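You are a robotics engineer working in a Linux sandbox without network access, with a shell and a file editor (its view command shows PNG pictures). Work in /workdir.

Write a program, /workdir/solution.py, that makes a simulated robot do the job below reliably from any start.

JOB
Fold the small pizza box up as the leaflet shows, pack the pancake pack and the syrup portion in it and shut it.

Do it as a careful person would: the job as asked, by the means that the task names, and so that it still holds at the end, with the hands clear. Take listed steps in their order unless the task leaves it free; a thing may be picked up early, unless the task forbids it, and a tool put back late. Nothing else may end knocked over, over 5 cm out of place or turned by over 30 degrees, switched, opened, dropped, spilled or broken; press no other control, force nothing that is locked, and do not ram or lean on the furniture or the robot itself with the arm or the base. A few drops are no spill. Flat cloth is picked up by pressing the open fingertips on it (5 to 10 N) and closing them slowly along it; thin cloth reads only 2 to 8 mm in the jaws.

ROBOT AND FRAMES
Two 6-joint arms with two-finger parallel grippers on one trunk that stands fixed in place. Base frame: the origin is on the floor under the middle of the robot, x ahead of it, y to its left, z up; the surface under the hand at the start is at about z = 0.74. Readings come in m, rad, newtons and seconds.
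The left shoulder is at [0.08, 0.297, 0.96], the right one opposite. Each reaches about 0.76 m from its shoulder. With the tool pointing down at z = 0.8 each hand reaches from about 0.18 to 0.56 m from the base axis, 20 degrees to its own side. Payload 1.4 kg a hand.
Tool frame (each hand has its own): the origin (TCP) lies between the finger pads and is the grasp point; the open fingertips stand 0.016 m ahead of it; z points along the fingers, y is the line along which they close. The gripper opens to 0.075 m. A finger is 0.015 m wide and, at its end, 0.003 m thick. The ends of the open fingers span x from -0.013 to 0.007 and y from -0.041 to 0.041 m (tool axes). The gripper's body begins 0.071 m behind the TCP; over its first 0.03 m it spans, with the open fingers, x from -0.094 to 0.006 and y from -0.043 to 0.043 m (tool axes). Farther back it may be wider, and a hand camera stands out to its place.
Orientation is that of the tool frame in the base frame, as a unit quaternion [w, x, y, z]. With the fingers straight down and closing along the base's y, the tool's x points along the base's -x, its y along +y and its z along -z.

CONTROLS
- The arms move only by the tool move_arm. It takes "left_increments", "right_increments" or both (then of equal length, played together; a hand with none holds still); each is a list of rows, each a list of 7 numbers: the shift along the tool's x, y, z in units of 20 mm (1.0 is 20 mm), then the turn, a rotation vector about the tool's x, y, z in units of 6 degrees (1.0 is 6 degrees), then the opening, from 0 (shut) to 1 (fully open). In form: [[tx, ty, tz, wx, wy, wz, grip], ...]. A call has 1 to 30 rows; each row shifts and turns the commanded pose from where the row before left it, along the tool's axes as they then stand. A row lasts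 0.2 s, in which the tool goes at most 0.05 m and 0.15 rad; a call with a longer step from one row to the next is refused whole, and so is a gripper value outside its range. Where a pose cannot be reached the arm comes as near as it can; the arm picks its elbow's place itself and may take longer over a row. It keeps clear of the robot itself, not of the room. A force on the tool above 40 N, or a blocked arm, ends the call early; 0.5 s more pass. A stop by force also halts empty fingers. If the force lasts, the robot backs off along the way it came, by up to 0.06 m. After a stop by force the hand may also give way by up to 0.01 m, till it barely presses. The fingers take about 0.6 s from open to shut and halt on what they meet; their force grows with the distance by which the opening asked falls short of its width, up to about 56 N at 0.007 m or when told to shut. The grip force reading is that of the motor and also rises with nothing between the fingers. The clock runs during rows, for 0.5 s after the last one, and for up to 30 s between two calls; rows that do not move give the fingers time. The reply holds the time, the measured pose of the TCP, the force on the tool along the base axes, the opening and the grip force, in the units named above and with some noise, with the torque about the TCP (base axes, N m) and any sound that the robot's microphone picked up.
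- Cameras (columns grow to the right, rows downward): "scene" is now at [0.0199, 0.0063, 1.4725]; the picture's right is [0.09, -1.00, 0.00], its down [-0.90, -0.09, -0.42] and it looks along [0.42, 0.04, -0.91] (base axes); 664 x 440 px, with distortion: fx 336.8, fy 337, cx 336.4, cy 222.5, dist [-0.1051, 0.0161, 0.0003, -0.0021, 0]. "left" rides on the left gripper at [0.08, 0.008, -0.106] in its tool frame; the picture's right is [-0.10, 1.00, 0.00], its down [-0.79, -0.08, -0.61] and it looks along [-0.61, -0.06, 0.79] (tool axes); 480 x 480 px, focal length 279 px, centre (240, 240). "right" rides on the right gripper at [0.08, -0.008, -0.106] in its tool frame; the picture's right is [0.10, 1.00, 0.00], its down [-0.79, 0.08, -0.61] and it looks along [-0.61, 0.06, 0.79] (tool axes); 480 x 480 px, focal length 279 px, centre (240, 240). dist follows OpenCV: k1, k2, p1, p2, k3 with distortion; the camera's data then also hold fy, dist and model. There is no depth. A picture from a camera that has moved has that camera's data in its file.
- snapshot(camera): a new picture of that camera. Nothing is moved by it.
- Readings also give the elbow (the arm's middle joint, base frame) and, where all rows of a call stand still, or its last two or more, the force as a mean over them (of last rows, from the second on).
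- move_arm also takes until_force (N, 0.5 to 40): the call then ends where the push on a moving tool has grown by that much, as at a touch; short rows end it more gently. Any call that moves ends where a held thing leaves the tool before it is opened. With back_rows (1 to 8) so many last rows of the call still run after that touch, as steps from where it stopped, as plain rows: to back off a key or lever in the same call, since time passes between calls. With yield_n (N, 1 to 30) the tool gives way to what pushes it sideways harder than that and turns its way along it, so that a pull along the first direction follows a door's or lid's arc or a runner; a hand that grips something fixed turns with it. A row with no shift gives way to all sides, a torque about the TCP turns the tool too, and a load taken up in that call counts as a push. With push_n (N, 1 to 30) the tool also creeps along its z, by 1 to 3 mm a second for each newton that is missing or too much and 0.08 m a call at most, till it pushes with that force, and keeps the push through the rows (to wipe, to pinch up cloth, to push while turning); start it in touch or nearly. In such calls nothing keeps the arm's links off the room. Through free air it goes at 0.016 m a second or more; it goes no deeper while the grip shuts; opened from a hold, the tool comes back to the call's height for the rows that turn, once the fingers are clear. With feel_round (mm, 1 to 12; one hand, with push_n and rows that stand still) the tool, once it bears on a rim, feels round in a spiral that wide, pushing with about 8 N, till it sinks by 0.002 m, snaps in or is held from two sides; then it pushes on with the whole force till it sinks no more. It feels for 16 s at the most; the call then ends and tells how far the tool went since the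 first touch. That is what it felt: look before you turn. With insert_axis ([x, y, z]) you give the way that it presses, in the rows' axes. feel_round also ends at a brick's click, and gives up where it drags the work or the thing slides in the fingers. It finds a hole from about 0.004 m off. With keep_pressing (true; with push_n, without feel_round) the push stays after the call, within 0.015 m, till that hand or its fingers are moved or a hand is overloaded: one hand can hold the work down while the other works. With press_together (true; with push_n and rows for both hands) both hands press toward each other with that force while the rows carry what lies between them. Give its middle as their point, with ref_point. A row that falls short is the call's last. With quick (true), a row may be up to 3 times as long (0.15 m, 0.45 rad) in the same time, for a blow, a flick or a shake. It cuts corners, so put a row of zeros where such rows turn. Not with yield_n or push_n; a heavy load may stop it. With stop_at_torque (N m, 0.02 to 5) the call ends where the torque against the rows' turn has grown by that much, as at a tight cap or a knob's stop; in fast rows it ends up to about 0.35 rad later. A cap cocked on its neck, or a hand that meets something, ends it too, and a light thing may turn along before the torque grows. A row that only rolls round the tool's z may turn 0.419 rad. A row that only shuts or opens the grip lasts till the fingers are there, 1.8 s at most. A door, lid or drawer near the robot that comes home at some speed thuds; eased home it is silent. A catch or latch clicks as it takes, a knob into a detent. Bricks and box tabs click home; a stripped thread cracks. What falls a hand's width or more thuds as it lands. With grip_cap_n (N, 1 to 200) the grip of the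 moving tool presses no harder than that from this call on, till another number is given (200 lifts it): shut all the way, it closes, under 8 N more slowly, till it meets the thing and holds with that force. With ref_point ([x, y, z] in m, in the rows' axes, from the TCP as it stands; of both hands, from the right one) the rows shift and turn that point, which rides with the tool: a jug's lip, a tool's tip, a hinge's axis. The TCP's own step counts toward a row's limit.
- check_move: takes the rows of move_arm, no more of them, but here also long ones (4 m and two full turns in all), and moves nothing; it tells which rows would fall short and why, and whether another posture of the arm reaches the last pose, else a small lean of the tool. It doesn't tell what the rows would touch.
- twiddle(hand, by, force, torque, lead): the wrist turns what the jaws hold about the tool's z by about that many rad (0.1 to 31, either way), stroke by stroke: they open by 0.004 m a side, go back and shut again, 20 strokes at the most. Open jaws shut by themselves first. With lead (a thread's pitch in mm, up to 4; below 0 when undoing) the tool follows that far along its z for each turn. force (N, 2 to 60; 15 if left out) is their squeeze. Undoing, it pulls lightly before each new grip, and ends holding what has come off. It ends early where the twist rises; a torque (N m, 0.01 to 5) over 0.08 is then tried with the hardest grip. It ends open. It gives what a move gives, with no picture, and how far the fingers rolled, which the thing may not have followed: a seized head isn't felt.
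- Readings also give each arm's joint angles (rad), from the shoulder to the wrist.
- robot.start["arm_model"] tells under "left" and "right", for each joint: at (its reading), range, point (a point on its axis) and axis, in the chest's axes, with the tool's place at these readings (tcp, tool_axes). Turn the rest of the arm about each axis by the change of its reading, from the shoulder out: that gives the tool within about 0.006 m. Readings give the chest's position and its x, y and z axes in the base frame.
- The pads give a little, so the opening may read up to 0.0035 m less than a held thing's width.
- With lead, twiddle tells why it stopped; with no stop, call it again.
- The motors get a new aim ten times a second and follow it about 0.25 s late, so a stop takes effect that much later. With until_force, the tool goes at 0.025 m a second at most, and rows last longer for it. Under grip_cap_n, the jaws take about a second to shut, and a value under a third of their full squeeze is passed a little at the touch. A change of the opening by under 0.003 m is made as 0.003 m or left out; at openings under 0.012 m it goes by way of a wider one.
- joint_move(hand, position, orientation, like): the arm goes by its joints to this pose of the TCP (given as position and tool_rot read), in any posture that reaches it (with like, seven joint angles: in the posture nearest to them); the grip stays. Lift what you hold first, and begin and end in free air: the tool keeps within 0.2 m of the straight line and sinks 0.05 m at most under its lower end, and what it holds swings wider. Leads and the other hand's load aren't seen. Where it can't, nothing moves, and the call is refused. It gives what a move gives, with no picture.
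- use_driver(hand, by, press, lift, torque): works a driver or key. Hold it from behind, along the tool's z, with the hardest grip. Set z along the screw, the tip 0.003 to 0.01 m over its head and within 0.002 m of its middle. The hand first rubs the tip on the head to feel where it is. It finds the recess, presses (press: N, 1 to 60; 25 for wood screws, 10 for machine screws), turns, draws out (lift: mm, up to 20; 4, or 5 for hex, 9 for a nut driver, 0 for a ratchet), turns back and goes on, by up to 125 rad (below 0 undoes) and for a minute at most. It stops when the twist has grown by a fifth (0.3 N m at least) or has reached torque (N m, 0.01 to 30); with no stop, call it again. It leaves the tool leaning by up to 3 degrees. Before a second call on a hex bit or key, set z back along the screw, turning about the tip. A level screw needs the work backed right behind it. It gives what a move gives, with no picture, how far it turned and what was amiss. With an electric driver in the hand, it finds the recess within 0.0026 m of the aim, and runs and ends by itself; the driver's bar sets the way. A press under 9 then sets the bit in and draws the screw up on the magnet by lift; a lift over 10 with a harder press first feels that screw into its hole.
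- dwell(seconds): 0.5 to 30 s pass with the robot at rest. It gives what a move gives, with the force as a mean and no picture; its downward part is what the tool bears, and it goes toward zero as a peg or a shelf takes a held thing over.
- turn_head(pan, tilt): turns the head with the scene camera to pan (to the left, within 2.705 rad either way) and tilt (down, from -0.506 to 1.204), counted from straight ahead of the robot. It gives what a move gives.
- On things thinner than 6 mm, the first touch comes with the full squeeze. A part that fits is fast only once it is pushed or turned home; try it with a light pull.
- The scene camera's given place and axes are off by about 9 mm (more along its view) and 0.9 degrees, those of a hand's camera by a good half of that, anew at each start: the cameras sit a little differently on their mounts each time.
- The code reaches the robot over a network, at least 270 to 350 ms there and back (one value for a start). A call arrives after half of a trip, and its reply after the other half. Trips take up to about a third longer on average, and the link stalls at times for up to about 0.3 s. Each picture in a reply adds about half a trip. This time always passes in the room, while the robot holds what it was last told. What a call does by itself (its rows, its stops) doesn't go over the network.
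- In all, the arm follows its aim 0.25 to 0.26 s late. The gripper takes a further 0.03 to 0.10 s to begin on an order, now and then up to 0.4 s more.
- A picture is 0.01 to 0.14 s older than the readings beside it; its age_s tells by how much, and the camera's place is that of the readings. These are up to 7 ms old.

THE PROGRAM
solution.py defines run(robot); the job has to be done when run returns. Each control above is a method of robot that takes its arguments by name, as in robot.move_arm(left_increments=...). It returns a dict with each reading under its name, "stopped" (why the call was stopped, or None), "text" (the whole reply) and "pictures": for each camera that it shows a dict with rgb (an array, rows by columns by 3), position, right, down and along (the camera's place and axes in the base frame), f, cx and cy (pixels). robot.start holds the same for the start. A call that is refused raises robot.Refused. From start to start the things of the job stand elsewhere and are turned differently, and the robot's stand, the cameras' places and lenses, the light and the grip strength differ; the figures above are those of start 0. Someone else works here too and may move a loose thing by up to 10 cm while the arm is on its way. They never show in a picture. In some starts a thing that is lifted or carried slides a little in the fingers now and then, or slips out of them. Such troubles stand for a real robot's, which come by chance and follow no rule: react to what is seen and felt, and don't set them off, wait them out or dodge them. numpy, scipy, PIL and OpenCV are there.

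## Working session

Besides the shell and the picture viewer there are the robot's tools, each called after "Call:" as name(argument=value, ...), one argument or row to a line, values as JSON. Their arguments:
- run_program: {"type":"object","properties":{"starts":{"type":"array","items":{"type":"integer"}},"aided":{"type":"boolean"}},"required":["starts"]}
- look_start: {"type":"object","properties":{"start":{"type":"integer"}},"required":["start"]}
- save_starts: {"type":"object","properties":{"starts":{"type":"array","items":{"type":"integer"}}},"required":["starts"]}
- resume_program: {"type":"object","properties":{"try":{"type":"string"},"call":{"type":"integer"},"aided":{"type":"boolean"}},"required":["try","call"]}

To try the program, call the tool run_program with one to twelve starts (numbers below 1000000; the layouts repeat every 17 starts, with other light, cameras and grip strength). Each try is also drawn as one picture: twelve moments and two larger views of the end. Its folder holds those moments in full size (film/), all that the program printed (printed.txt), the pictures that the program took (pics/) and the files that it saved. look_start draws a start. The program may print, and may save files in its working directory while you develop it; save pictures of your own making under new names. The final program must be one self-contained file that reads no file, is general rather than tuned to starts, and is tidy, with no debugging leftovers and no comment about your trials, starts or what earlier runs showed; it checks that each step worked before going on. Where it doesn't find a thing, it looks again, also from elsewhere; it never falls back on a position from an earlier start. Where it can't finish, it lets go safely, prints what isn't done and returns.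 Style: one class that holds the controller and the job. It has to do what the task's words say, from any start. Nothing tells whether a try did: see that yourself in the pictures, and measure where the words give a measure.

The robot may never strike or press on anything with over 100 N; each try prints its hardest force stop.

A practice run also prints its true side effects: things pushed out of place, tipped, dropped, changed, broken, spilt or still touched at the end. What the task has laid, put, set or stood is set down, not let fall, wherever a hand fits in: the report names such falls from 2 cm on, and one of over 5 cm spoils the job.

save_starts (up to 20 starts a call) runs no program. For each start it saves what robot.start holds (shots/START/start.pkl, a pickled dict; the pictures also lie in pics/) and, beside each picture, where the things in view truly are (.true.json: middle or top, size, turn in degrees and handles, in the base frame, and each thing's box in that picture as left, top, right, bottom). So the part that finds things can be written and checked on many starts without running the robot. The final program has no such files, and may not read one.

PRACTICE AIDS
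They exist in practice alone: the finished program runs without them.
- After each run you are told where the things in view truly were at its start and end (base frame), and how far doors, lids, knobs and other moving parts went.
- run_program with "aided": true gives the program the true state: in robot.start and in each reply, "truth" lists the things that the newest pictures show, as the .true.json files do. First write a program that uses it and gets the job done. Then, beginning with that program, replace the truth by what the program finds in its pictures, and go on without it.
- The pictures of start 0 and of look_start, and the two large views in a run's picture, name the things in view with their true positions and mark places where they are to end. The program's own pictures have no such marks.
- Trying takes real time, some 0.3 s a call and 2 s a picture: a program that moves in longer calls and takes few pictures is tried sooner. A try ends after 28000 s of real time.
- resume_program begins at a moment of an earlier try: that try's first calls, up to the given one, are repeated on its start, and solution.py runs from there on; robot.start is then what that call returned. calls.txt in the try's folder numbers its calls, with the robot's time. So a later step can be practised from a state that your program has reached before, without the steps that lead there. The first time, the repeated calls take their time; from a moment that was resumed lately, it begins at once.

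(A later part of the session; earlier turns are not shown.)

```bash
cd /workdir; echo "--- 9"; sed -n '/== folding the back ears/,/== raising/p' runs/115_start9/out.txt | cut -c1-190; echo "--- 1"; cat runs/115_start1/out.txt | cut -c1-170 | head -24; echo "--- 6";  cat runs/115_start6/out.txt | cut -c1-170 | head -14
```

```text
--- 9
  # == folding the back ears in 132
  # place -427 -> 20 cost 4 [ 0 -2 -8]
drag[137] r[96 9 30] e[-1 -1 1] F[0 0 -1] w2/51 | box[459 89] y-159 RS60 LS72 RF68 LF68  
slide[138] r[97 9 29] e[1 -1 0] F[-1 0 -2] w2/50 | box[459 40] y137 RS60 LS72 RF68 LF68  
   see[141] box[459 40] y137 RS60 LS72 RF68 LF68 sh0.86 
hold[146] l[1 -170 2] e[1 0 -1] F[2 1 -11] | box[459 40] y137 RS60 LS72 RF68 LF68  
take[151] r[91 121 24] e[-1 0 1] F[1 -2 0] w2/51 | box[459 40] y137 RS63 LS72 RF68 LF68  
twist[153] r[58 91 39] e[-1 -2 0] F[0 -1 0] w2/51 | box[459 40] y137 RS64 LS72 RF68 LF68 RB75  
   see[157] box[459 40] y137 RS64 LS72 RF68 LF68 RB63 sh0.97 
take[162] r[-87 120 27] e[0 -1 2] F[-1 -1 -1] w2/51 | box[459 40] y137 RS64 LS77 RF68 LF68 RB63  
twist[164] r[-49 92 36] e[2 -1 3] F[2 1 -1] w2/50 | box[459 39] y137 RS64 LS77 RF68 LF68 RB63 LB76  
   see[168] box[459 39] y137 RS64 LS72 RF68 LF68 RB63 LB63 sh0.99 
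take[174] r[60 98 37] e[1 -2 1] F[-1 -1 -1] w2/51 | box[459 39] y137 RS64 LS72 RF68 LF68 RB64 LB63  
twist[175] r[57 90 39] e[0 -3 1] F[0 0 0] w2/51 | box[459 39] y137 RS64 LS72 RF68 LF68 RB75 LB63  
   see[179] box[459 39] y137 RS64 LS72 RF68 LF68 RB66 LB63 sh0.95 
take[185] r[-55 99 36] e[-1 -1 3] F[1 -2 -3] w2/51 | box[460 39] y137 RS64 LS73 RF68 LF68 RB66 LB64  
twist[186] r[-52 91 38] e[-1 -2 5] F[1 1 -1] w2/52 | box[460 39] y137 t1 z0.743 RS64 LS73 RF68 LF68 RB66 LB75  
   see[190] box[460 39] y137 RS64 LS73 RF68 LF68 RB66 LB66 sh1.00 
  # == locking the front wall 191
  # place -102 -> 20 cost 3 [-1  2  5]
drag[196] r[93 10 28] e[-1 0 -1] F[-1 1 0] w2/51 | box[460 39] y137 RS65 LS73 RF68 LF68 RB66 LB66  
slide[197] r[94 8 28] e[-1 -2 -1] F[0 1 -3] w2/50 | box[439 90] y177 RS64 LS72 RF68 LF68 RB66 LB66  
   see[201] box[440 90] y177 RS65 LS72 RF68 LF68 RB66 LB66 sh0.99 
plant[206] l[1 -158 1] e[1 -1 0] F[-2 5 -21] w65/11 | box[440 93] y177 RS65 LS72 RF68 LF68 RB66 LB66  
roll[208] l[0 -161 44] e[0 -1 -1] F[0 0 1] w75/0 | box[438 83] y178 RS65 LS72 RF68 LF68 RB66 LB65 IW17  
   see[210] box[438 83] y178 RS65 LS72 RF68 LF68 RB66 LB65 IW17 sh1.00 
hold[216] r[-1 75 -1] e[-1 3 -4] F[0 0 -18] | box[438 83] y178 RS65 LS73 RF68 LF68 RB66 LB60 IW17  
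   see[220] box[438 83] y178 RS65 LS73 RF68 LF68 RB66 LB60 IW17 sh0.97 ERR LB+5
take[221] l[-2 -165 28] e[-2 -7 -5] F[1 2 -1] w7/8 | box[438 83] y178 RS65 LS73 RF68 LF68 RB66 LB60 WT9 IW37  
rise[222] l[-2 -71 90] e[-2 -2 2] F[1 2 1] w2/51 | box[438 84] y178 t1 z0.743 RS64 LS66 RF88 LF88 RB66 LB60 FW86 WT5 IW26  
   see[227] box[438 84] y178 RS64 LS66 RF68 LF68 RB66 LB60 FW42 IW20 sh0.99 
  # place -279 -> 20 cost 2 [ 0 -1 -3]
drag[232] r[95 9 30] e[0 -1 1] F[-1 -1 -1] w2/51 | box[438 84] y178 RS63 LS66 RF68 LF68 RB66 LB60 FW42 IW20  
slide[233] r[95 8 30] e[0 -2 0] F[-1 0 -3] w2/51 | box[439 63] y155 RS64 LS66 RF68 LF68 RB66 LB60 FW41 IW20  
   see[236] box[439 62] y154 RS64 LS66 RF68 LF68 RB66 LB60 FW41 IW20 sh0.99 
hold[240] r[-79 60 16] e[3 10 -17] F[0 0 -5] w2/51 r[3 -1 0] | box[440 67] y155 RS64 LS89 RF68 LF84 RB65 LB12 FW37 IW20  
   see[244] box[440 66] y155 RS64 LS89 RF68 LF84 RB65 LB12 FW37 IW20 sh0.98 ERR LB+47
push[245] l[81 -68 65] e[4 3 -3] F[0 3 0] w75/0 | box[439 66] y155 RS64 LS89 RF95 LF90 RB65 LB12 FW90 WT6 IW27  
over[246] l[79 -61 23] e[6 -6 -5] F[2 -4 -2] w70/0 | box[445 67] y153 RS89 LS89 RF90 LF90 RB65 LB8 FW88 WT89 IW55  
over[247] l[43 -81 29] e[4 3 -1] F[0 -1 -1] w40/0 | box[448 72] y152 t1 z0.742 RS89 LS89 RF89 LF89 RB65 LB8 FW87 WT85 IW52  
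take[248] l[44 -84 25] e[5 -2 13] F[-7 3 -16] w14/51 | box[447 68] y152 RS89 LS90 RF90 LF90 RB65 LB9 FW90 WT75 IW94  
   see[252] box[456 64] y155 t1 z0.743 RS88 LS89 RF90 LF90 RB65 LB27 FW90 WT72 IW108 sh0.91 ERR LB+28 MOVED17
  # place -235 -> 6 cost 3 [-1 -5 -2]
slide[254] l[44 -83 25] e[-11 -4 13] F[-2 2 -7] w9/22 | box[448 -65] y140 RS88 LS88 RF90 LF90 RB65 LB27 FW90 WT72 IW108  
   see[256] box[448 -65] y140 RS88 LS88 RF90 LF90 RB65 LB27 FW90 WT72 IW108 sh0.93 ERR LB+21
  # choose 5
   see[260] box[448 -65] y140 RS88 LS88 RF90 LF90 RB65 LB27 FW90 WT72 IW108 sh0.94 ERR LB+18
seat[261] r[-42 -83 52] e[-2 0 -3] F[1 3 -7] | box[448 -65] y140 RS88 LS88 RF90 LF90 RB65 LB27 FW90 WT72 IW108  
  tight {'r strain': -16}
seat[262] r[-40 -80 47] e[0 3 -8] F[0 -2 -25] | box[448 -65] y140 RS88 LS88 RF90 LF90 RB65 LB27 FW90 WT72 IW108  
nip[263] l[55 -80 20] e[-10 -5 8] F[-2 0 -2] w9/30 | box[448 -66] y140 RS90 LS90 RF90 LF90 RB65 LB27 FW90 WT93 IW88 [('heard', 'click, click')] 
   see[268] box[444 -63] y141 RS90 LS90 RF90 LF90 RB65 LB27 FW89 WT91 IW88 sh0.94 ERR LB+14
  # == raising the back wall 268
--- 1
  # == finding the things 2
  # found pan [-189 -191 0] sT0.75 
  # found syr [90 387 0] sT0.76 
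gauge [11 1 0] chi2 1.0 19
  # == folding the first side up 45
plant[49] l[-101 -63 2] e[-4 -1 1] F[5 0 -21] w64/14 | box[299 -8] y-164   
roll[51] l[-103 -62 42] e[-3 0 -4] F[2 -1 2] w75/0 | box[289 -13] y-162 LS19  
   see[53] box[289 -13] y-162 LS19 sh0.99 
take[57] l[-101 62 30] e[-8 0 -4] F[2 -2 -4] w6/21 | box[282 -15] y-163 LS51  
fold[58] l[-55 62 26] e[0 0 1] F[-2 1 -9] w2/53 | box[293 -14] y-163 LS138 LF-4 LB-4  
   see[61] box[292 -14] y-163 LS73 sh0.99 
  # == folding the second side up 61
  # choose -37
  # MISHAP there is no room
   see[63] box[292 -14] y-163 LS73 sh0.98 
  # choose -37
  # MISHAP there is no room
   see[64] box[292 -14] y-163 LS73 sh0.99 
  # choose -37
  # MISHAP there is no room
   see[65] box[292 -14] y-163 LS73 sh0.99 
  # choose -37
  # MISHAP there is no room
   see[66] box[292 -14] y-163 LS73 sh0.98 
--- 6
  # == finding the things 2
  # found pan [270 -238 0] sT0.66 
  # found syr [-81 432 0] sT0.74 
gauge [-10 4 0] chi2 0.7 17
  # == folding the first side up 42
  # place 3 -> 20 cost 1 [-1 -1  0]
   see[47] box[505 110] y149  sh0.11 ERR lost
  # MISHAP the box is not as expected
  # place 2 -> 20 cost 1 [-1 -1  0]
   see[55] box[505 110] y149  sh0.11 ERR lost
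  # MISHAP the box is not as expected
  # place 2 -> 20 cost 1 [-1 -1  0]
   see[63] box[505 110] y149  sh0.10 ERR lost
  # MISHAP the box is not as expected
```

```bash
cd /workdir; for n in 0 7; do echo "--- $n"; sed -n '/== locking/,/== raising/p' runs/115_start$n/out.txt | sed 's/RB[0-9]* LB[0-9]* //' | cut -c1-210; done
```

```text
--- 0
  # == locking the front wall 200
  # place -13 -> 20 cost 11 [1 1 4]
  # choose 7
drag[206] r[92 39 35] e[1 -1 4] F[0 0 -1] w2/56 | box[399 170] y146 RS72 LS72 RF68 LF68  
slide[207] r[88 38 34] e[-3 -2 3] F[-1 1 -5] w2/56 | box[422 196] y178 RS71 LS72 RF68 LF68  
   see[211] box[422 196] y178 RS71 LS72 RF68 LF68 sh0.97 
plant[216] l[3 -158 0] e[3 0 -1] F[1 6 -19] w66/11 | box[422 199] y178 RS71 LS72 RF68 LF68  
roll[218] l[-1 -160 46] e[-1 0 0] F[-1 -1 0] w74/0 | box[420 191] y178 RS71 LS72 RF68 LF67 IW16  
   see[220] box[420 191] y178 RS71 LS72 RF68 LF67 IW16 sh1.00 
  # place 9 -> 20 cost 3 [ 2 -5  2]
drag[226] r[91 9 34] e[-1 -1 3] F[0 -1 -1] w2/56 | box[420 191] y178 RS70 LS72 RF68 LF67 IW16  
slide[227] r[86 9 33] e[-6 -1 3] F[0 2 -2] w2/56 | box[467 68] y-166 RS70 LS72 RF68 LF67 IW16  
   see[230] box[467 68] y-166 RS70 LS72 RF68 LF67 IW16 sh0.99 
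hold[234] r[1 73 1] e[1 1 -2] F[2 0 -18] | box[467 68] y-166 RS70 LS72 RF68 LF67 IW16  
take[239] l[0 -159 32] e[0 0 -1] F[1 -1 -2] w2/56 | box[467 67] y-166 RS70 LS72 RF68 LF67 WT12 IW46  
rise[240] l[-2 -71 93] e[-2 -2 4] F[-1 3 2] w2/56 | box[467 68] y-166 t2 z0.744 RS65 LS66 RF86 LF86 FW83 WT6 IW27  
   see[245] box[466 68] y-166 RS65 LS66 RF68 LF68 FW40 WT2 IW23 sh0.93 
  # place -483 -> 19 cost 4 [-2  3 -6]
drag[250] r[94 39 32] e[0 -1 2] F[0 0 -1] w2/56 | box[465 68] y-166 RS65 LS66 RF68 LF68 FW40 WT2 IW23  
slide[251] r[92 41 31] e[-2 1 1] F[2 -1 -4] w2/56 | box[427 139] y146 RS65 LS66 RF68 LF68 FW40 WT2 IW23  
   see[255] box[427 139] y146 RS65 LS66 RF68 LF68 FW40 WT2 IW23 sh0.92 
hold[260] r[-82 51 29] e[0 1 -3] F[0 -1 -10] w2/56 | box[428 139] y146 RS65 LS89 RF68 LF85 FW36 WT2 IW23  
push[265] l[80 -64 65] e[3 5 -1] F[1 2 -1] w75/1 | box[428 139] y146 RS64 LS89 RF96 LF90 FW90 WT7 IW31  
over[266] l[76 -62 26] e[2 -7 -2] F[1 -2 -2] w70/0 | box[434 140] y143 RS89 LS90 RF89 LF89 FW87 WT77 IW66  
over[267] l[41 -82 32] e[2 2 2] F[-2 -1 -2] w40/0 | box[436 142] y143 RS88 LS90 RF89 LF89 FW86 WT73 IW62  
take[268] l[42 -85 28] e[3 -3 16] F[-9 -1 -14] w9/56 | box[435 138] y144 RS88 LS90 RF90 LF90 FW90 WT70 IW110  
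   see[272] box[441 138] y146 RS88 LS90 RF90 LF90 FW90 WT69 IW111 sh0.99 ERR  MOVED12
  # place -242 -> -23 cost 11 [-1 -3 -1]
slide[274] l[36 -89 29] e[-14 -12 17] F[0 3 -6] w9/22 r[-2 3 1] | box[441 59] y140 RS88 LS88 RF90 LF90 FW90 WT69 IW111  
   see[276] box[441 59] y140 RS88 LS88 RF90 LF90 FW90 WT69 IW111 sh1.00 ERR  MOVED20
  # place -77 -> -20 cost 10 [ 0 -1 -1]
slide[277] l[52 -75 28] e[-13 -7 16] F[-2 0 -6] w9/22 r[-1 3 1] | box[437 32] y132 RS88 LS88 RF90 LF90 FW90 WT68 IW112  
  # choose -19
  # MISHAP there is no room
   see[282] box[434 38] y133 RS76 LS84 RF76 LF89 FW84 WT40 IW62 BW2 sh0.93 ERR RF+16 IW+72
  # place -91 -> 13 cost 19 [-2  7  3]
drag[286] r[89 39 33] e[0 -1 2] F[0 0 -1] w2/56 | box[433 39] y133 RS75 LS74 RF75 LF75 FW50 WT40 IW62  
slide[287] r[86 40 31] e[-3 0 0] F[1 1 -3] w2/56 | box[397 210] y156 RS74 LS74 RF74 LF73 FW48 WT40 IW62  
   see[291] box[397 211] y157 RS74 LS74 RF73 LF73 FW48 WT40 IW62 sh0.92 
hold[296] r[-81 52 31] e[1 2 -2] F[1 2 -11] w2/56 | box[398 211] y156 RS74 LS90 RF73 LF87 FW48 WT40 IW62  
push[301] l[63 -83 39] e[-4 -2 8] F[-2 2 -1] w46/0 | box[402 210] y155 RS92 LS90 RF90 LF90 FW90 WT43 IW62  
over[302] l[45 -66 39] e[6 3 3] F[-2 4 -5] w37/2 | box[400 209] y156 RS83 LS90 RF93 LF90 FW90 WT35 IW83  
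over[303] l[44 -71 36] e[6 2 5] F[0 1 -1] w29/4 | box[401 210] y157 RS85 LS90 RF90 LF90 FW89 WT40 IW98  stopped in row 6 (left hand): the held thing left the tool; the comman
take[305] l[44 -80 20] e[5 2 8] F[-6 -2 -17] w8/56 | box[401 209] y157 RS88 LS91 RF90 LF90 FW90 WT68 IW112  
  # place -356 -> -35 cost 14 [ 1 -6 -2]
slide[312] l[35 -86 20] e[-7 -3 8] F[-1 2 -6] w9/23 | box[436 57] y141 RS88 LS90 RF90 LF90 FW90 WT67 IW112  
   see[314] box[436 57] y141 RS88 LS89 RF90 LF90 FW90 WT67 IW112 sh1.00 ERR  MOVED13
  # place -68 -> -18 cost 13 [ 0 -1 -1]
slide[315] l[45 -77 20] e[-7 0 8] F[-2 0 -6] w9/23 | box[434 29] y134 RS88 LS88 RF90 LF90 FW90 WT67 IW113  
  # choose -17
  # MISHAP there is no room
   see[322] box[427 32] y136 RS76 LS76 RF76 LF90 FW51 WT40 IW62 sh0.95 ERR RF+19 IW+74
  # place -70 -> 16 cost 20 [-1  6  3]
drag[326] r[90 40 33] e[0 0 2] F[1 -1 -1] w2/56 | box[427 32] y136 RS75 LS74 RF75 LF75 FW50 WT40 IW62  
slide[327] r[88 38 32] e[-1 -2 0] F[0 2 -3] w2/56 | box[407 184] y160 RS73 LS72 RF73 LF72 FW48 WT39 IW61  
   see[331] box[406 184] y160 RS72 LS72 RF72 LF72 FW48 WT39 IW61 sh0.96 ERR RF+7
   see[335] box[406 184] y160 RS72 LS72 RF72 LF72 FW48 WT39 IW61 sh0.96 ERR RF+5
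  tight {'r reach': -12}
hold[336] r[-81 53 25] e[1 3 -7] F[1 3 -11] w2/56 | box[408 185] y159 RS72 LS89 RF72 LF87 FW48 WT39 IW61  
   see[340] box[408 184] y159 RS72 LS90 RF72 LF87 FW48 WT39 IW61 sh0.97 ERR RF+5
push[341] l[64 -84 35] e[-3 -3 4] F[-1 3 -4] w45/0 | box[412 183] y158 RS91 LS90 RF90 LF90 FW90 WT43 IW61  
over[342] l[47 -66 37] e[8 4 1] F[-2 4 -5] w37/1 | box[410 182] y159 RS83 LS90 RF93 LF90 FW90 WT34 IW87  
over[343] l[47 -71 34] e[8 2 2] F[-1 1 0] w30/3 | box[412 182] y160 RS85 LS90 RF90 LF90 FW89 WT43 IW98  stopped in row 6 (left hand): the held thing left the tool; the comman
take[345] l[48 -80 23] e[9 2 11] F[-8 -2 -22] w8/56 | box[410 181] y160 RS88 LS91 RF90 LF90 FW90 WT63 IW117  
  # place -337 -> -14 cost 18 [ 2 -7 -3]
slide[352] l[34 -86 23] e[-8 -2 11] F[-2 1 -6] w9/22 | box[469 0] y136 RS88 LS90 RF90 LF90 FW90 WT63 IW117  
   see[354] box[469 0] y136 RS88 LS90 RF90 LF90 FW90 WT63 IW117 sh1.00 ERR  MOVED17
  # place -52 -> -14 cost 9 [ 0 -1 -1]
slide[355] l[50 -79 22] e[-7 -1 10] F[-3 1 -5] w9/22 | box[468 -26] y129 RS88 LS90 RF90 LF90 FW90 WT63 IW117  
  # choose -14
  # MISHAP there is no room
   see[362] box[461 -24] y131 RS76 LS76 RF76 LF76 FW51 WT39 IW64 sh0.97 
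  # place -254 -> 16 cost 29 [-2  7  4]
   see[365] box[461 -24] y131 RS76 LS76 RF76 LF76 FW51 WT39 IW64 sh0.92 ERR RF+9 FW-55 IW+14
drag[366] r[87 9 34] e[-1 -1 2] F[0 0 0] w2/56 | box[461 -23] y131 RS78 LS75 RF77 LF75 FW49 WT39 IW64  
slide[367] r[86 8 33] e[-2 -2 1] F[1 0 -4] w2/56 | box[425 150] y162 RS78 LS75 RF76 LF74 FW48 WT39 IW64  
   see[371] box[425 150] y162 RS75 LS75 RF74 LF74 FW48 WT39 IW64 sh0.85 ERR RF+9 IW+15
  # place -18 -> 13 cost 2 [-2  3 -1]
   see[375] box[425 150] y162 RS75 LS75 RF74 LF74 FW48 WT39 IW64 sh0.87 ERR LS+5 RF+10 FW+8 IW+13
drag[376] r[90 38 34] e[0 -2 2] F[0 0 0] w2/56 | box[425 150] y162 RS74 LS74 RF74 LF74 FW48 WT39 IW63  
slide[377] r[91 40 32] e[1 0 1] F[2 -2 -3] w2/56 | box[385 221] y154 RS73 LS73 RF73 LF73 FW48 WT38 IW63  
   see[381] box[385 221] y154 RS73 LS73 RF73 LF73 FW48 WT38 IW62 sh0.86 ERR RF+11 FW+11 IW+12
   see[385] box[385 221] y154 RS73 LS73 RF73 LF73 FW48 WT38 IW62 sh0.92 ERR RF+11 LF+5 FW+10 IW+10
hold[386] r[-81 50 34] e[1 0 2] F[0 1 -13] w2/56 | box[387 223] y153 RS73 LS90 RF73 LF87 FW48 WT38 IW62  
   see[390] box[387 223] y153 RS73 LS90 RF73 LF87 FW48 WT38 IW62 sh0.99 ERR RF+11 FW+6
push[391] l[77 -97 42] e[11 -16 11] F[-1 0 0] w51/1 r[-4 -2 9] | box[389 223] y153 RS83 LS90 RF86 LF88 FW69 WT44 IW60  stopped in row 19 (left hand): the held thing left the tool; the comma
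over[393] l[40 -65 34] e[2 5 -2] F[0 3 -3] w37/1 | box[388 220] y154 RS84 LS90 RF93 LF90 FW90 WT45 IW81  
over[394] l[41 -66 28] e[3 7 -3] F[-1 2 -4] w30/2 | box[388 220] y154 RS86 LS90 RF91 LF90 FW90 WT47 IW97  
take[395] l[42 -78 26] e[3 4 14] F[-10 -4 -25] w8/56 | box[388 219] y154 RS88 LS91 RF90 LF90 FW90 WT59 IW121  
  # place -341 -> -22 cost 15 [ 2 -7 -2]
slide[402] l[26 -87 26] e[-14 -2 14] F[1 2 -6] w8/22 r[-1 3 -1] | box[447 40] y138 RS88 LS91 RF90 LF90 FW90 WT61 IW119  
   see[404] box[447 40] y138 RS88 LS90 RF90 LF90 FW90 WT61 IW119 sh0.99 ERR  MOVED16
  # place -55 -> -23 cost 6 [ 0  0 -1]
slide[405] l[43 -77 25] e[-13 0 13] F[-2 0 -4] w8/22 r[0 3 0] | box[444 37] y131 RS88 LS90 RF90 LF90 FW90 WT61 IW119  
  # place -22 -> -10 cost 9 [ 0 -1 -1]
slide[408] l[42 -81 25] e[-12 1 13] F[-1 -1 -3] w8/22 r[0 3 0] | box[444 14] y123 RS88 LS90 RF90 LF90 FW90 WT61 IW119  
  # choose -10
seat[415] r[-56 -83 52] e[-1 0 -3] F[-2 -2 -6] | box[444 13] y123 RS88 LS90 RF90 LF90 FW90 WT61 IW119  
  tight {'r strain': -35}
seat[416] r[-55 -86 55] e[0 -3 0] F[0 0 -1] | box[445 14] y123 RS88 LS90 RF90 LF90 FW90 WT61 IW118  stopped in row 5 (right hand): the arm was blocked; the commanded pose
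  # MISHAP a hand was stopped
   see[423] box[444 6] y120 RS77 LS77 RF77 LF77 FW51 WT39 IW65 sh0.87 ERR RS+5 RF+16
  # place -235 -> 14 cost 22 [-2  7  5]
   see[426] box[444 6] y120 RS77 LS77 RF77 LF77 FW51 WT39 IW65 sh0.94 ERR RF+17 LF+17 IW+75
drag[427] r[86 39 35] e[0 -1 3] F[1 -1 -1] w2/56 | box[444 8] y120 RS80 LS76 RF79 LF75 FW49 WT39 IW64  
slide[428] r[86 39 33] e[0 -1 1] F[1 -2 -3] w2/56 | box[406 183] y160 RS80 LS75 RF78 LF75 FW49 WT39 IW64  
   see[432] box[405 184] y160 RS75 LS75 RF75 LF75 FW49 WT39 IW64 sh0.92 ERR RF+18 LF+5
   see[436] box[405 184] y160 RS75 LS75 RF75 LF75 FW49 WT39 IW64 sh0.97 ERR RF+18
hold[437] r[-82 54 26] e[0 4 -7] F[-1 0 -7] w2/56 | box[407 184] y160 RS75 LS90 RF74 LF87 FW48 WT38 IW64  
   see[441] box[407 184] y160 RS75 LS90 RF74 LF87 FW48 WT38 IW64 sh0.99 ERR RF+19
push[442] l[64 -83 35] e[-2 -2 4] F[-4 2 -2] w46/0 | box[411 183] y159 RS91 LS90 RF90 LF90 FW90 WT43 IW64  
over[443] l[48 -66 37] e[9 4 0] F[-1 2 -5] w37/1 | box[410 181] y160 RS83 LS90 RF93 LF90 FW90 WT35 IW87  
over[444] l[47 -70 33] e[9 3 2] F[1 1 0] w29/3 | box[411 182] y160 RS85 LS91 RF89 LF90 FW89 WT41 IW101  stopped in row 6 (left hand): the held thing left the tool; the comman
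take[446] l[48 -80 23] e[9 2 11] F[-9 -3 -23] w8/38 | box[411 181] y160 RS88 LS91 RF90 LF90 FW90 WT61 IW118  
  # place -338 -> -14 cost 19 [ 2 -7 -3]
slide[453] l[37 -86 23] e[-6 -2 11] F[-1 1 -8] w8/38 | box[467 1] y137 RS88 LS91 RF90 LF90 FW90 WT62 IW118  
   see[455] box[467 1] y137 RS88 LS91 RF90 LF90 FW90 WT62 IW118 sh0.99 ERR  MOVED15
  # place -51 -> -19 cost 5 [ 0  0 -1]
slide[456] l[52 -76 22] e[-4 2 10] F[-2 -1 -6] w8/38 | box[462 -2] y129 t1 z0.742 RS88 LS91 RF90 LF90 FW90 WT61 IW118  
  # place -17 -> -7 cost 8 [ 0 -1 -1]
slide[459] l[49 -84 22] e[-6 0 10] F[-3 0 -6] w8/37 | box[465 -26] y121 RS88 LS91 RF90 LF90 FW90 WT61 IW118  
  # choose -7
  # route 2 17
  tight {'r reach': 0}
  tight {'r reach': 0}
seat[466] r[-57 -80 53] e[-2 3 -2] F[1 4 -8] | box[465 -26] y121 RS88 LS90 RF90 LF90 FW90 WT61 IW118  
  tight {'r strain': -31}
seat[467] r[-58 -75 45] e[-3 8 -10] F[0 0 -24] | box[465 -26] y121 RS88 LS90 RF90 LF90 FW90 WT61 IW118  
nip[468] l[50 -80 19] e[-5 1 7] F[1 1 -1] w14/9 | box[465 -26] y121 RS88 LS88 RF90 LF90 FW89 WT73 IW99  
ease[469] l[50 -80 19] e[-5 1 7] F[1 0 -2] w14/9 | box[465 -26] y121 RS88 LS88 RF90 LF90 FW89 WT73 IW99  
nip[470] l[50 -82 19] e[-5 -1 7] F[-3 -2 -1] w9/19 | box[465 -26] y121 RS88 LS88 RF90 LF90 FW90 WT70 IW110  
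ease[471] l[52 -79 15] e[-3 2 3] F[0 0 0] w15/0 | box[465 -26] y121 RS89 LS89 RF90 LF90 FW90 WT87 IW93 [('heard', 'click, click')] 
  tight {'r reach': -12, 'r strain': -7}
   see[476] box[466 -26] y122 RS89 LS89 RF90 LF90 FW89 WT86 IW93 sh0.99 
  # == raising the back wall 476
--- 7
  # == locking the front wall 201
  # place 9 -> 20 cost 1 [-2  0  1]
drag[206] l[89 -11 32] e[-1 -1 0] F[-1 -1 1] w2/56 | box[441 94] y139 RS73 LS73 RF68 LF68  
slide[207] l[90 -12 31] e[-1 -2 -1] F[0 1 -4] w2/56 | box[403 94] y147 RS73 LS73 RF68 LF68  
   see[210] box[403 94] y147 RS72 LS73 RF68 LF68 sh1.00 
plant[214] l[1 -158 -3] e[1 -1 -4] F[0 3 -18] w65/10 | box[404 97] y147 RS72 LS73 RF68 LF68  
roll[216] l[0 -160 43] e[0 -1 -2] F[2 -1 0] w75/0 | box[414 63] y148 RS72 LS73 RF68 LF68 IW7  
   see[218] box[414 63] y148 RS72 LS73 RF68 LF68 IW7 sh0.97 ERR  MOVED32
plant[220] l[0 -157 -3] e[0 0 -4] F[0 3 -17] w67/10 | box[415 65] y149 RS72 LS73 RF68 LF68 IW7  
roll[222] l[-1 -161 44] e[-1 -2 -2] F[1 1 1] w75/0 | box[425 41] y148 RS72 LS73 RF68 LF68 IW16  
   see[224] box[425 41] y148 RS72 LS73 RF68 LF68 IW16 sh0.96 ERR  syr19 MOVED24
   see[228] box[425 41] y148 RS72 LS73 RF68 LF68 IW16 sh0.96 ERR  syr19
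hold[229] r[0 76 2] e[0 4 -1] F[1 -1 -18] | box[425 41] y148 RS72 LS73 RF68 LF68 IW16  
   see[233] box[425 41] y148 RS72 LS73 RF68 LF68 IW16 sh0.96 ERR  syr19
take[234] l[-2 -162 31] e[-2 -3 -3] F[1 1 -3] w2/28 | box[425 41] y148 RS72 LS73 RF68 LF68 WT12 IW46  
rise[235] l[-1 -72 90] e[-1 -3 1] F[0 2 1] w2/28 | box[425 41] y148 t1 z0.743 RS66 LS66 RF87 LF87 FW85 WT5 IW27  
   see[240] box[425 42] y148 RS66 LS66 RF68 LF68 FW41 IW22 sh0.97 ERR  syr19
   see[244] box[425 42] y148 RS66 LS66 RF68 LF68 FW41 IW22 sh0.97 ERR  syr19
hold[245] r[-81 50 31] e[1 0 -1] F[0 2 -11] w2/56 | box[428 42] y147 RS66 LS89 RF68 LF84 FW36 IW22  
   see[249] box[428 42] y147 RS66 LS89 RF68 LF84 FW36 IW22 sh0.96 ERR  syr19
push[250] l[80 -66 65] e[5 4 -2] F[-2 1 -1] w75/0 | box[428 42] y147 RS65 LS89 RF95 LF90 FW90 WT5 IW29  
over[251] l[80 -63 24] e[6 -7 -5] F[1 -3 -3] w69/0 | box[433 42] y145 RS89 LS90 RF89 LF89 FW87 WT84 IW61  
over[252] l[41 -82 30] e[2 2 0] F[-2 0 -1] w40/1 | box[436 44] y145 RS89 LS90 RF89 LF89 FW87 WT79 IW58  
take[253] l[42 -86 27] e[3 -4 15] F[-8 0 -16] w8/56 | box[435 41] y146 RS88 LS90 RF90 LF90 FW90 WT70 IW110  
   see[257] box[439 41] y148 RS88 LS90 RF90 LF90 FW90 WT70 IW110 sh0.96 ERR  syr25
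  # place -97 -> 5 cost 14 [-2 -2 -1]
slide[259] l[35 -87 27] e[-13 -10 15] F[-2 3 -8] w9/22 r[-1 3 1] | box[420 -13] y142 RS88 LS88 RF90 LF90 FW90 WT70 IW110  
   see[261] box[420 -13] y142 RS88 LS88 RF90 LF90 FW90 WT70 IW110 sh0.97 ERR  MOVED21
  # place -4 -> 19 cost 5 [-4  1  2]
  tight {'l plate': -12}
slide[262] l[26 -93 29] e[-38 -23 17] F[2 1 -7] w9/22 r[1 6 0] | box[366 13] y157 t3 z0.746 RS88 LS88 RF90 LF90 FW90 WT69 IW111 [('left hand out of reach, a', "row 13 (row 13: the arm would meet the robot's bod
  # MISHAP the box is stuck
   see[266] box[346 57] y161 RS77 LS86 RF77 LF77 FW50 WT43 IW60 sh0.96 ERR LF+18 MOVED46
   see[270] box[346 57] y161 RS77 LS77 RF77 LF77 FW50 WT43 IW60 sh0.99 ERR LF+18
hold[271] r[-81 52 33] e[1 2 0] F[1 1 -12] w2/56 | box[348 57] y161 RS76 LS89 RF75 LF86 FW48 WT43 IW60  
push[276] l[72 -89 39] e[5 -8 8] F[-5 4 -5] w46/0 | box[350 57] y160 RS87 LS90 RF89 LF89 FW84 WT48 IW58  
over[277] l[48 -67 34] e[9 2 -2] F[1 1 -2] w38/2 | box[348 56] y161 RS84 LS90 RF89 LF90 FW88 WT45 IW82  
over[278] l[48 -70 28] e[10 3 -4] F[-1 3 -6] w29/2 | box[348 56] y161 RS86 LS90 RF89 LF90 FW88 WT49 IW97  
take[279] l[47 -82 21] e[8 0 9] F[-9 0 -23] w8/56 | box[348 55] y161 RS88 LS90 RF90 LF90 FW90 WT71 IW110  
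  # place 1 -> 17 cost 4 [-1 -1  0]
  tight {'l plate': -3}
slide[285] l[21 -101 21] e[-18 -17 9] F[-3 3 -15] w9/24 | box[363 42] y162 RS88 LS90 RF90 LF90 FW90 WT72 IW108 [('left hand out of reach, a', "row 5 (row 5: the arm would meet the robot's body; short by 0.007 m
  # MISHAP the box is stuck
   see[290] box[343 67] y162 RS77 LS87 RF77 LF77 FW50 WT43 IW60 sh0.96 ERR LF+18 MOVED40
  # place 6 -> 20 cost 1 [ 1  0 -1]
   see[294] box[343 67] y162 RS77 LS77 RF77 LF77 FW50 WT43 IW60 sh1.00 ERR LF+19
drag[295] r[-87 11 32] e[1 1 1] F[0 0 -1] w2/56 | box[345 67] y162 RS75 LS78 RF75 LF77 FW49 WT43 IW60  
slide[296] r[-88 10 32] e[0 0 0] F[-2 -1 -2] w2/56 | box[363 70] y155 RS75 LS78 RF75 LF77 FW48 WT43 IW60  
   see[299] box[363 70] y155 RS75 LS75 RF74 LF74 FW48 WT43 IW60 sh0.99 ERR LF+22
   see[302] box[363 70] y155 RS75 LS75 RF74 LF74 FW48 WT43 IW60 sh0.99 ERR LF+22
hold[303] r[-79 50 31] e[2 0 -2] F[0 0 -8] w2/56 | box[365 70] y155 RS74 LS89 RF74 LF86 FW48 WT42 IW59  
push[308] l[68 -84 38] e[1 -3 7] F[-3 3 -4] w47/0 | box[367 69] y154 RS91 LS90 RF90 LF90 FW90 WT48 IW59  
over[309] l[48 -67 36] e[9 3 0] F[1 3 -4] w37/2 | box[365 68] y155 RS84 LS90 RF90 LF90 FW89 WT40 IW83  
over[310] l[49 -69 26] e[10 4 -5] F[1 0 -1] w30/1 | box[365 68] y155 RS86 LS90 RF89 LF90 FW88 WT57 IW91  
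take[311] l[49 -81 22] e[10 1 10] F[-8 -1 -22] w8/56 | box[365 67] y155 RS88 LS90 RF90 LF90 FW90 WT69 IW111  
  # place -8 -> 15 cost 1 [-1 -2  0]
slide[317] l[27 -90 22] e[-12 -5 10] F[-1 3 -11] w9/23 r[-1 3 0] | box[370 17] y156 RS88 LS89 RF90 LF90 FW90 WT70 IW110  
   see[319] box[370 17] y156 RS88 LS89 RF90 LF90 FW90 WT70 IW110 sh0.99 ERR  MOVED25
  # choose 4
seat[324] r[-39 -81 53] e[1 2 -2] F[0 0 -7] | box[370 17] y156 RS88 LS88 RF90 LF90 FW90 WT70 IW110  
  tight {'r strain': -17}
seat[325] r[-39 -77 47] e[1 6 -8] F[0 1 -25] | box[370 17] y156 RS88 LS88 RF90 LF90 FW90 WT72 IW108  
nip[326] l[54 -81 18] e[-7 -5 6] F[-1 1 -2] w9/34 | box[371 17] y157 RS89 LS89 RF90 LF90 FW90 WT90 IW91 [('heard', 'click, click')] 
  tight {'r strain': 4}
   see[331] box[368 18] y157 RS89 LS89 RF90 LF90 FW89 WT88 IW91 sh0.97 
  # == raising the back wall 331
```

```bash
cd /workdir; cat d2/zoff.py; cat tmp/p1b.py; OMP_NUM_THREADS=1 python3 tmp/p1.py 30 0 1 2>&1 | tail -3 & OMP_NUM_THREADS=1 python3 tmp/p1.py 30 7 9 2>&1 | tail -3; wait
```

```text
# offline job object
import glob,pickle
src=''.join(open(f).read() for f in sorted(glob.glob('/workdir/d2/[a-y]_*.py')))
exec(compile(src,'src','exec'),globals())
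def out(*a): pass
def offline(n=15):
    class Rb: start=pickle.load(open(f'/workdir/shots/{n}/start.pkl','rb')); Refused=Exception
    j=Dev(Rb()); side={'left':1,'right':-1}
    for h in HANDS: j.aim[h]=(vec(270,420*side[h],960),down(30*side[h],5),np.zeros(6),75)
    return j
def replay(l,j=None):
    "the job as it stood at a logged look, and that view"
    keep=j is not None
    j=j or offline(15)
    if not keep: 
        m=pickle.loads(pickle.dumps(l['memo']))
        if 'tr' not in m: m['tr']=m.pop('things'); m['angle'].pop('floor')
        vars(j).update(m); j.worked=m.get('worked') or {k for k,v in j.angle.items() if abs(v)>2.5}
    j.reply=l['r']
    class Rb:
        def snapshot(_,camera): return dict(pictures={camera:l['pic']})
    j.robot=Rb(); return j,PizzaBoxJob.look(j,l['cam'])
way,lift,hold=j.front_ways(); place('fl',([lift,way],None)); j.angle.update(IW=20); place('fr',([way],hold)); j.angle.update(FW=42,IW=23,RS=66,LS=66)
place('roll',j.rolling()); (w,),h=j.rolling(); j.tray=w.make(42)[2][0]; j.angle.update(RS=88,LS=88,RF=90,LF=90,FW=90,WT=70,IW=110,RB=66,LB=66)
def stay(path): j.aim[j.front]=j.rows(j.front,path)[-1]
place('seat',([j.seating()],None)); j.tray=None; j.angle.update(WT=90,IW=90)
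way,lift,ears=j.back_ways(); place('bl',([lift,way],None)); j.angle.update(FL=22); place('back',([way],ears)); j.angle.update(BW=26,LID=2,FL=5,RB=83,LB=83)
place('shove',([j.shoving()],j.ridge_hold())); j.angle.update(BW=40,LID=21); j.tray=dict(tray_grip(15)[0],**tray_grip(15)[1],width=0)
place('RW',([j.wing('RW')],None)); j.angle.update(RW=68,BW=37); place('LW',([j.wing('LW')],None)); j.angle.update(LW=68,BW=35); place('FL',([j.flap()],None)); j.angle.update(FL=55,BW=33,LID=19)
place('pack',([j.putting(o) for o in j.things]+list(j.closing_ways()),None)); j.tray=None
for name in list(j.things):
    j.wanted=name; res.append('%s%s'%(name[:3],[round(j.choose(j.fetching(name,h))[0]) for h in HANDS])); del j.things[name]
place('close',(list(j.closing_ways()),j.ridge_hold()))
7 RSlf:32 RSf:29 LSlf(351,43,222):29 LSf:50 fe(431,43,198):20 be(411,68,134):11 fl(391,118,150):20 fr(471,68,190):20 roll(471,118,142):45 seat(391,-81,190):5 bl:21 back:22 shove(391,-31,190):36 RW(371,-56,198):30 LW(351,-31,166):22 FL(351,-31,174):39 pack(391,18,158):35 pan[58, -661] syr[-94, 57] close:35 44s
9 RSlb:18 RSb:47 LSlb(451,28,137):20 LSb:47 fe(451,103,193):35 be(431,28,161):20 fl:39 fr:20 roll(451,28,145):35 seat(431,-71,137):16 bl(431,103,169):28 back:42 shove:47 RW:19 LW:64 FL(431,103,185):32 pack(431,53,169):29 pan[74, -549] syr[-195, 40] close:29 28s
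0 RSlf:20 RSf:26 LSlf(339,94,213):28 LSf:40 fe(379,94,181):33 be(419,19,165):31 fl:46 fr:16 roll(419,19,157):44 seat(379,-80,189):26 bl:22 back:21 shove(379,-80,181):40 RW(379,-105,189):26 LW(379,-80,157):21 FL(379,-80,165):43 pack(399,-5,149):33 pan[33, -424] syr[-118, 24] close:49 44s
1 LSlf:16 LSb:16 RSlb(352,-40,156):25 RSf(372,-65,196):19 fe(332,-15,172):21 be(332,-15,188):28 fl(312,-15,172):15 fr(372,-40,188):22 roll(372,-15,148):23 seat:16 bl(372,-15,180):23 back:23 shove:43 RW(352,-65,196):21 LW(352,9,172):23 FL(352,9,180):34 pack(372,59,164):27 pan[66, -321] syr[-311, 49] close:27 28s
```

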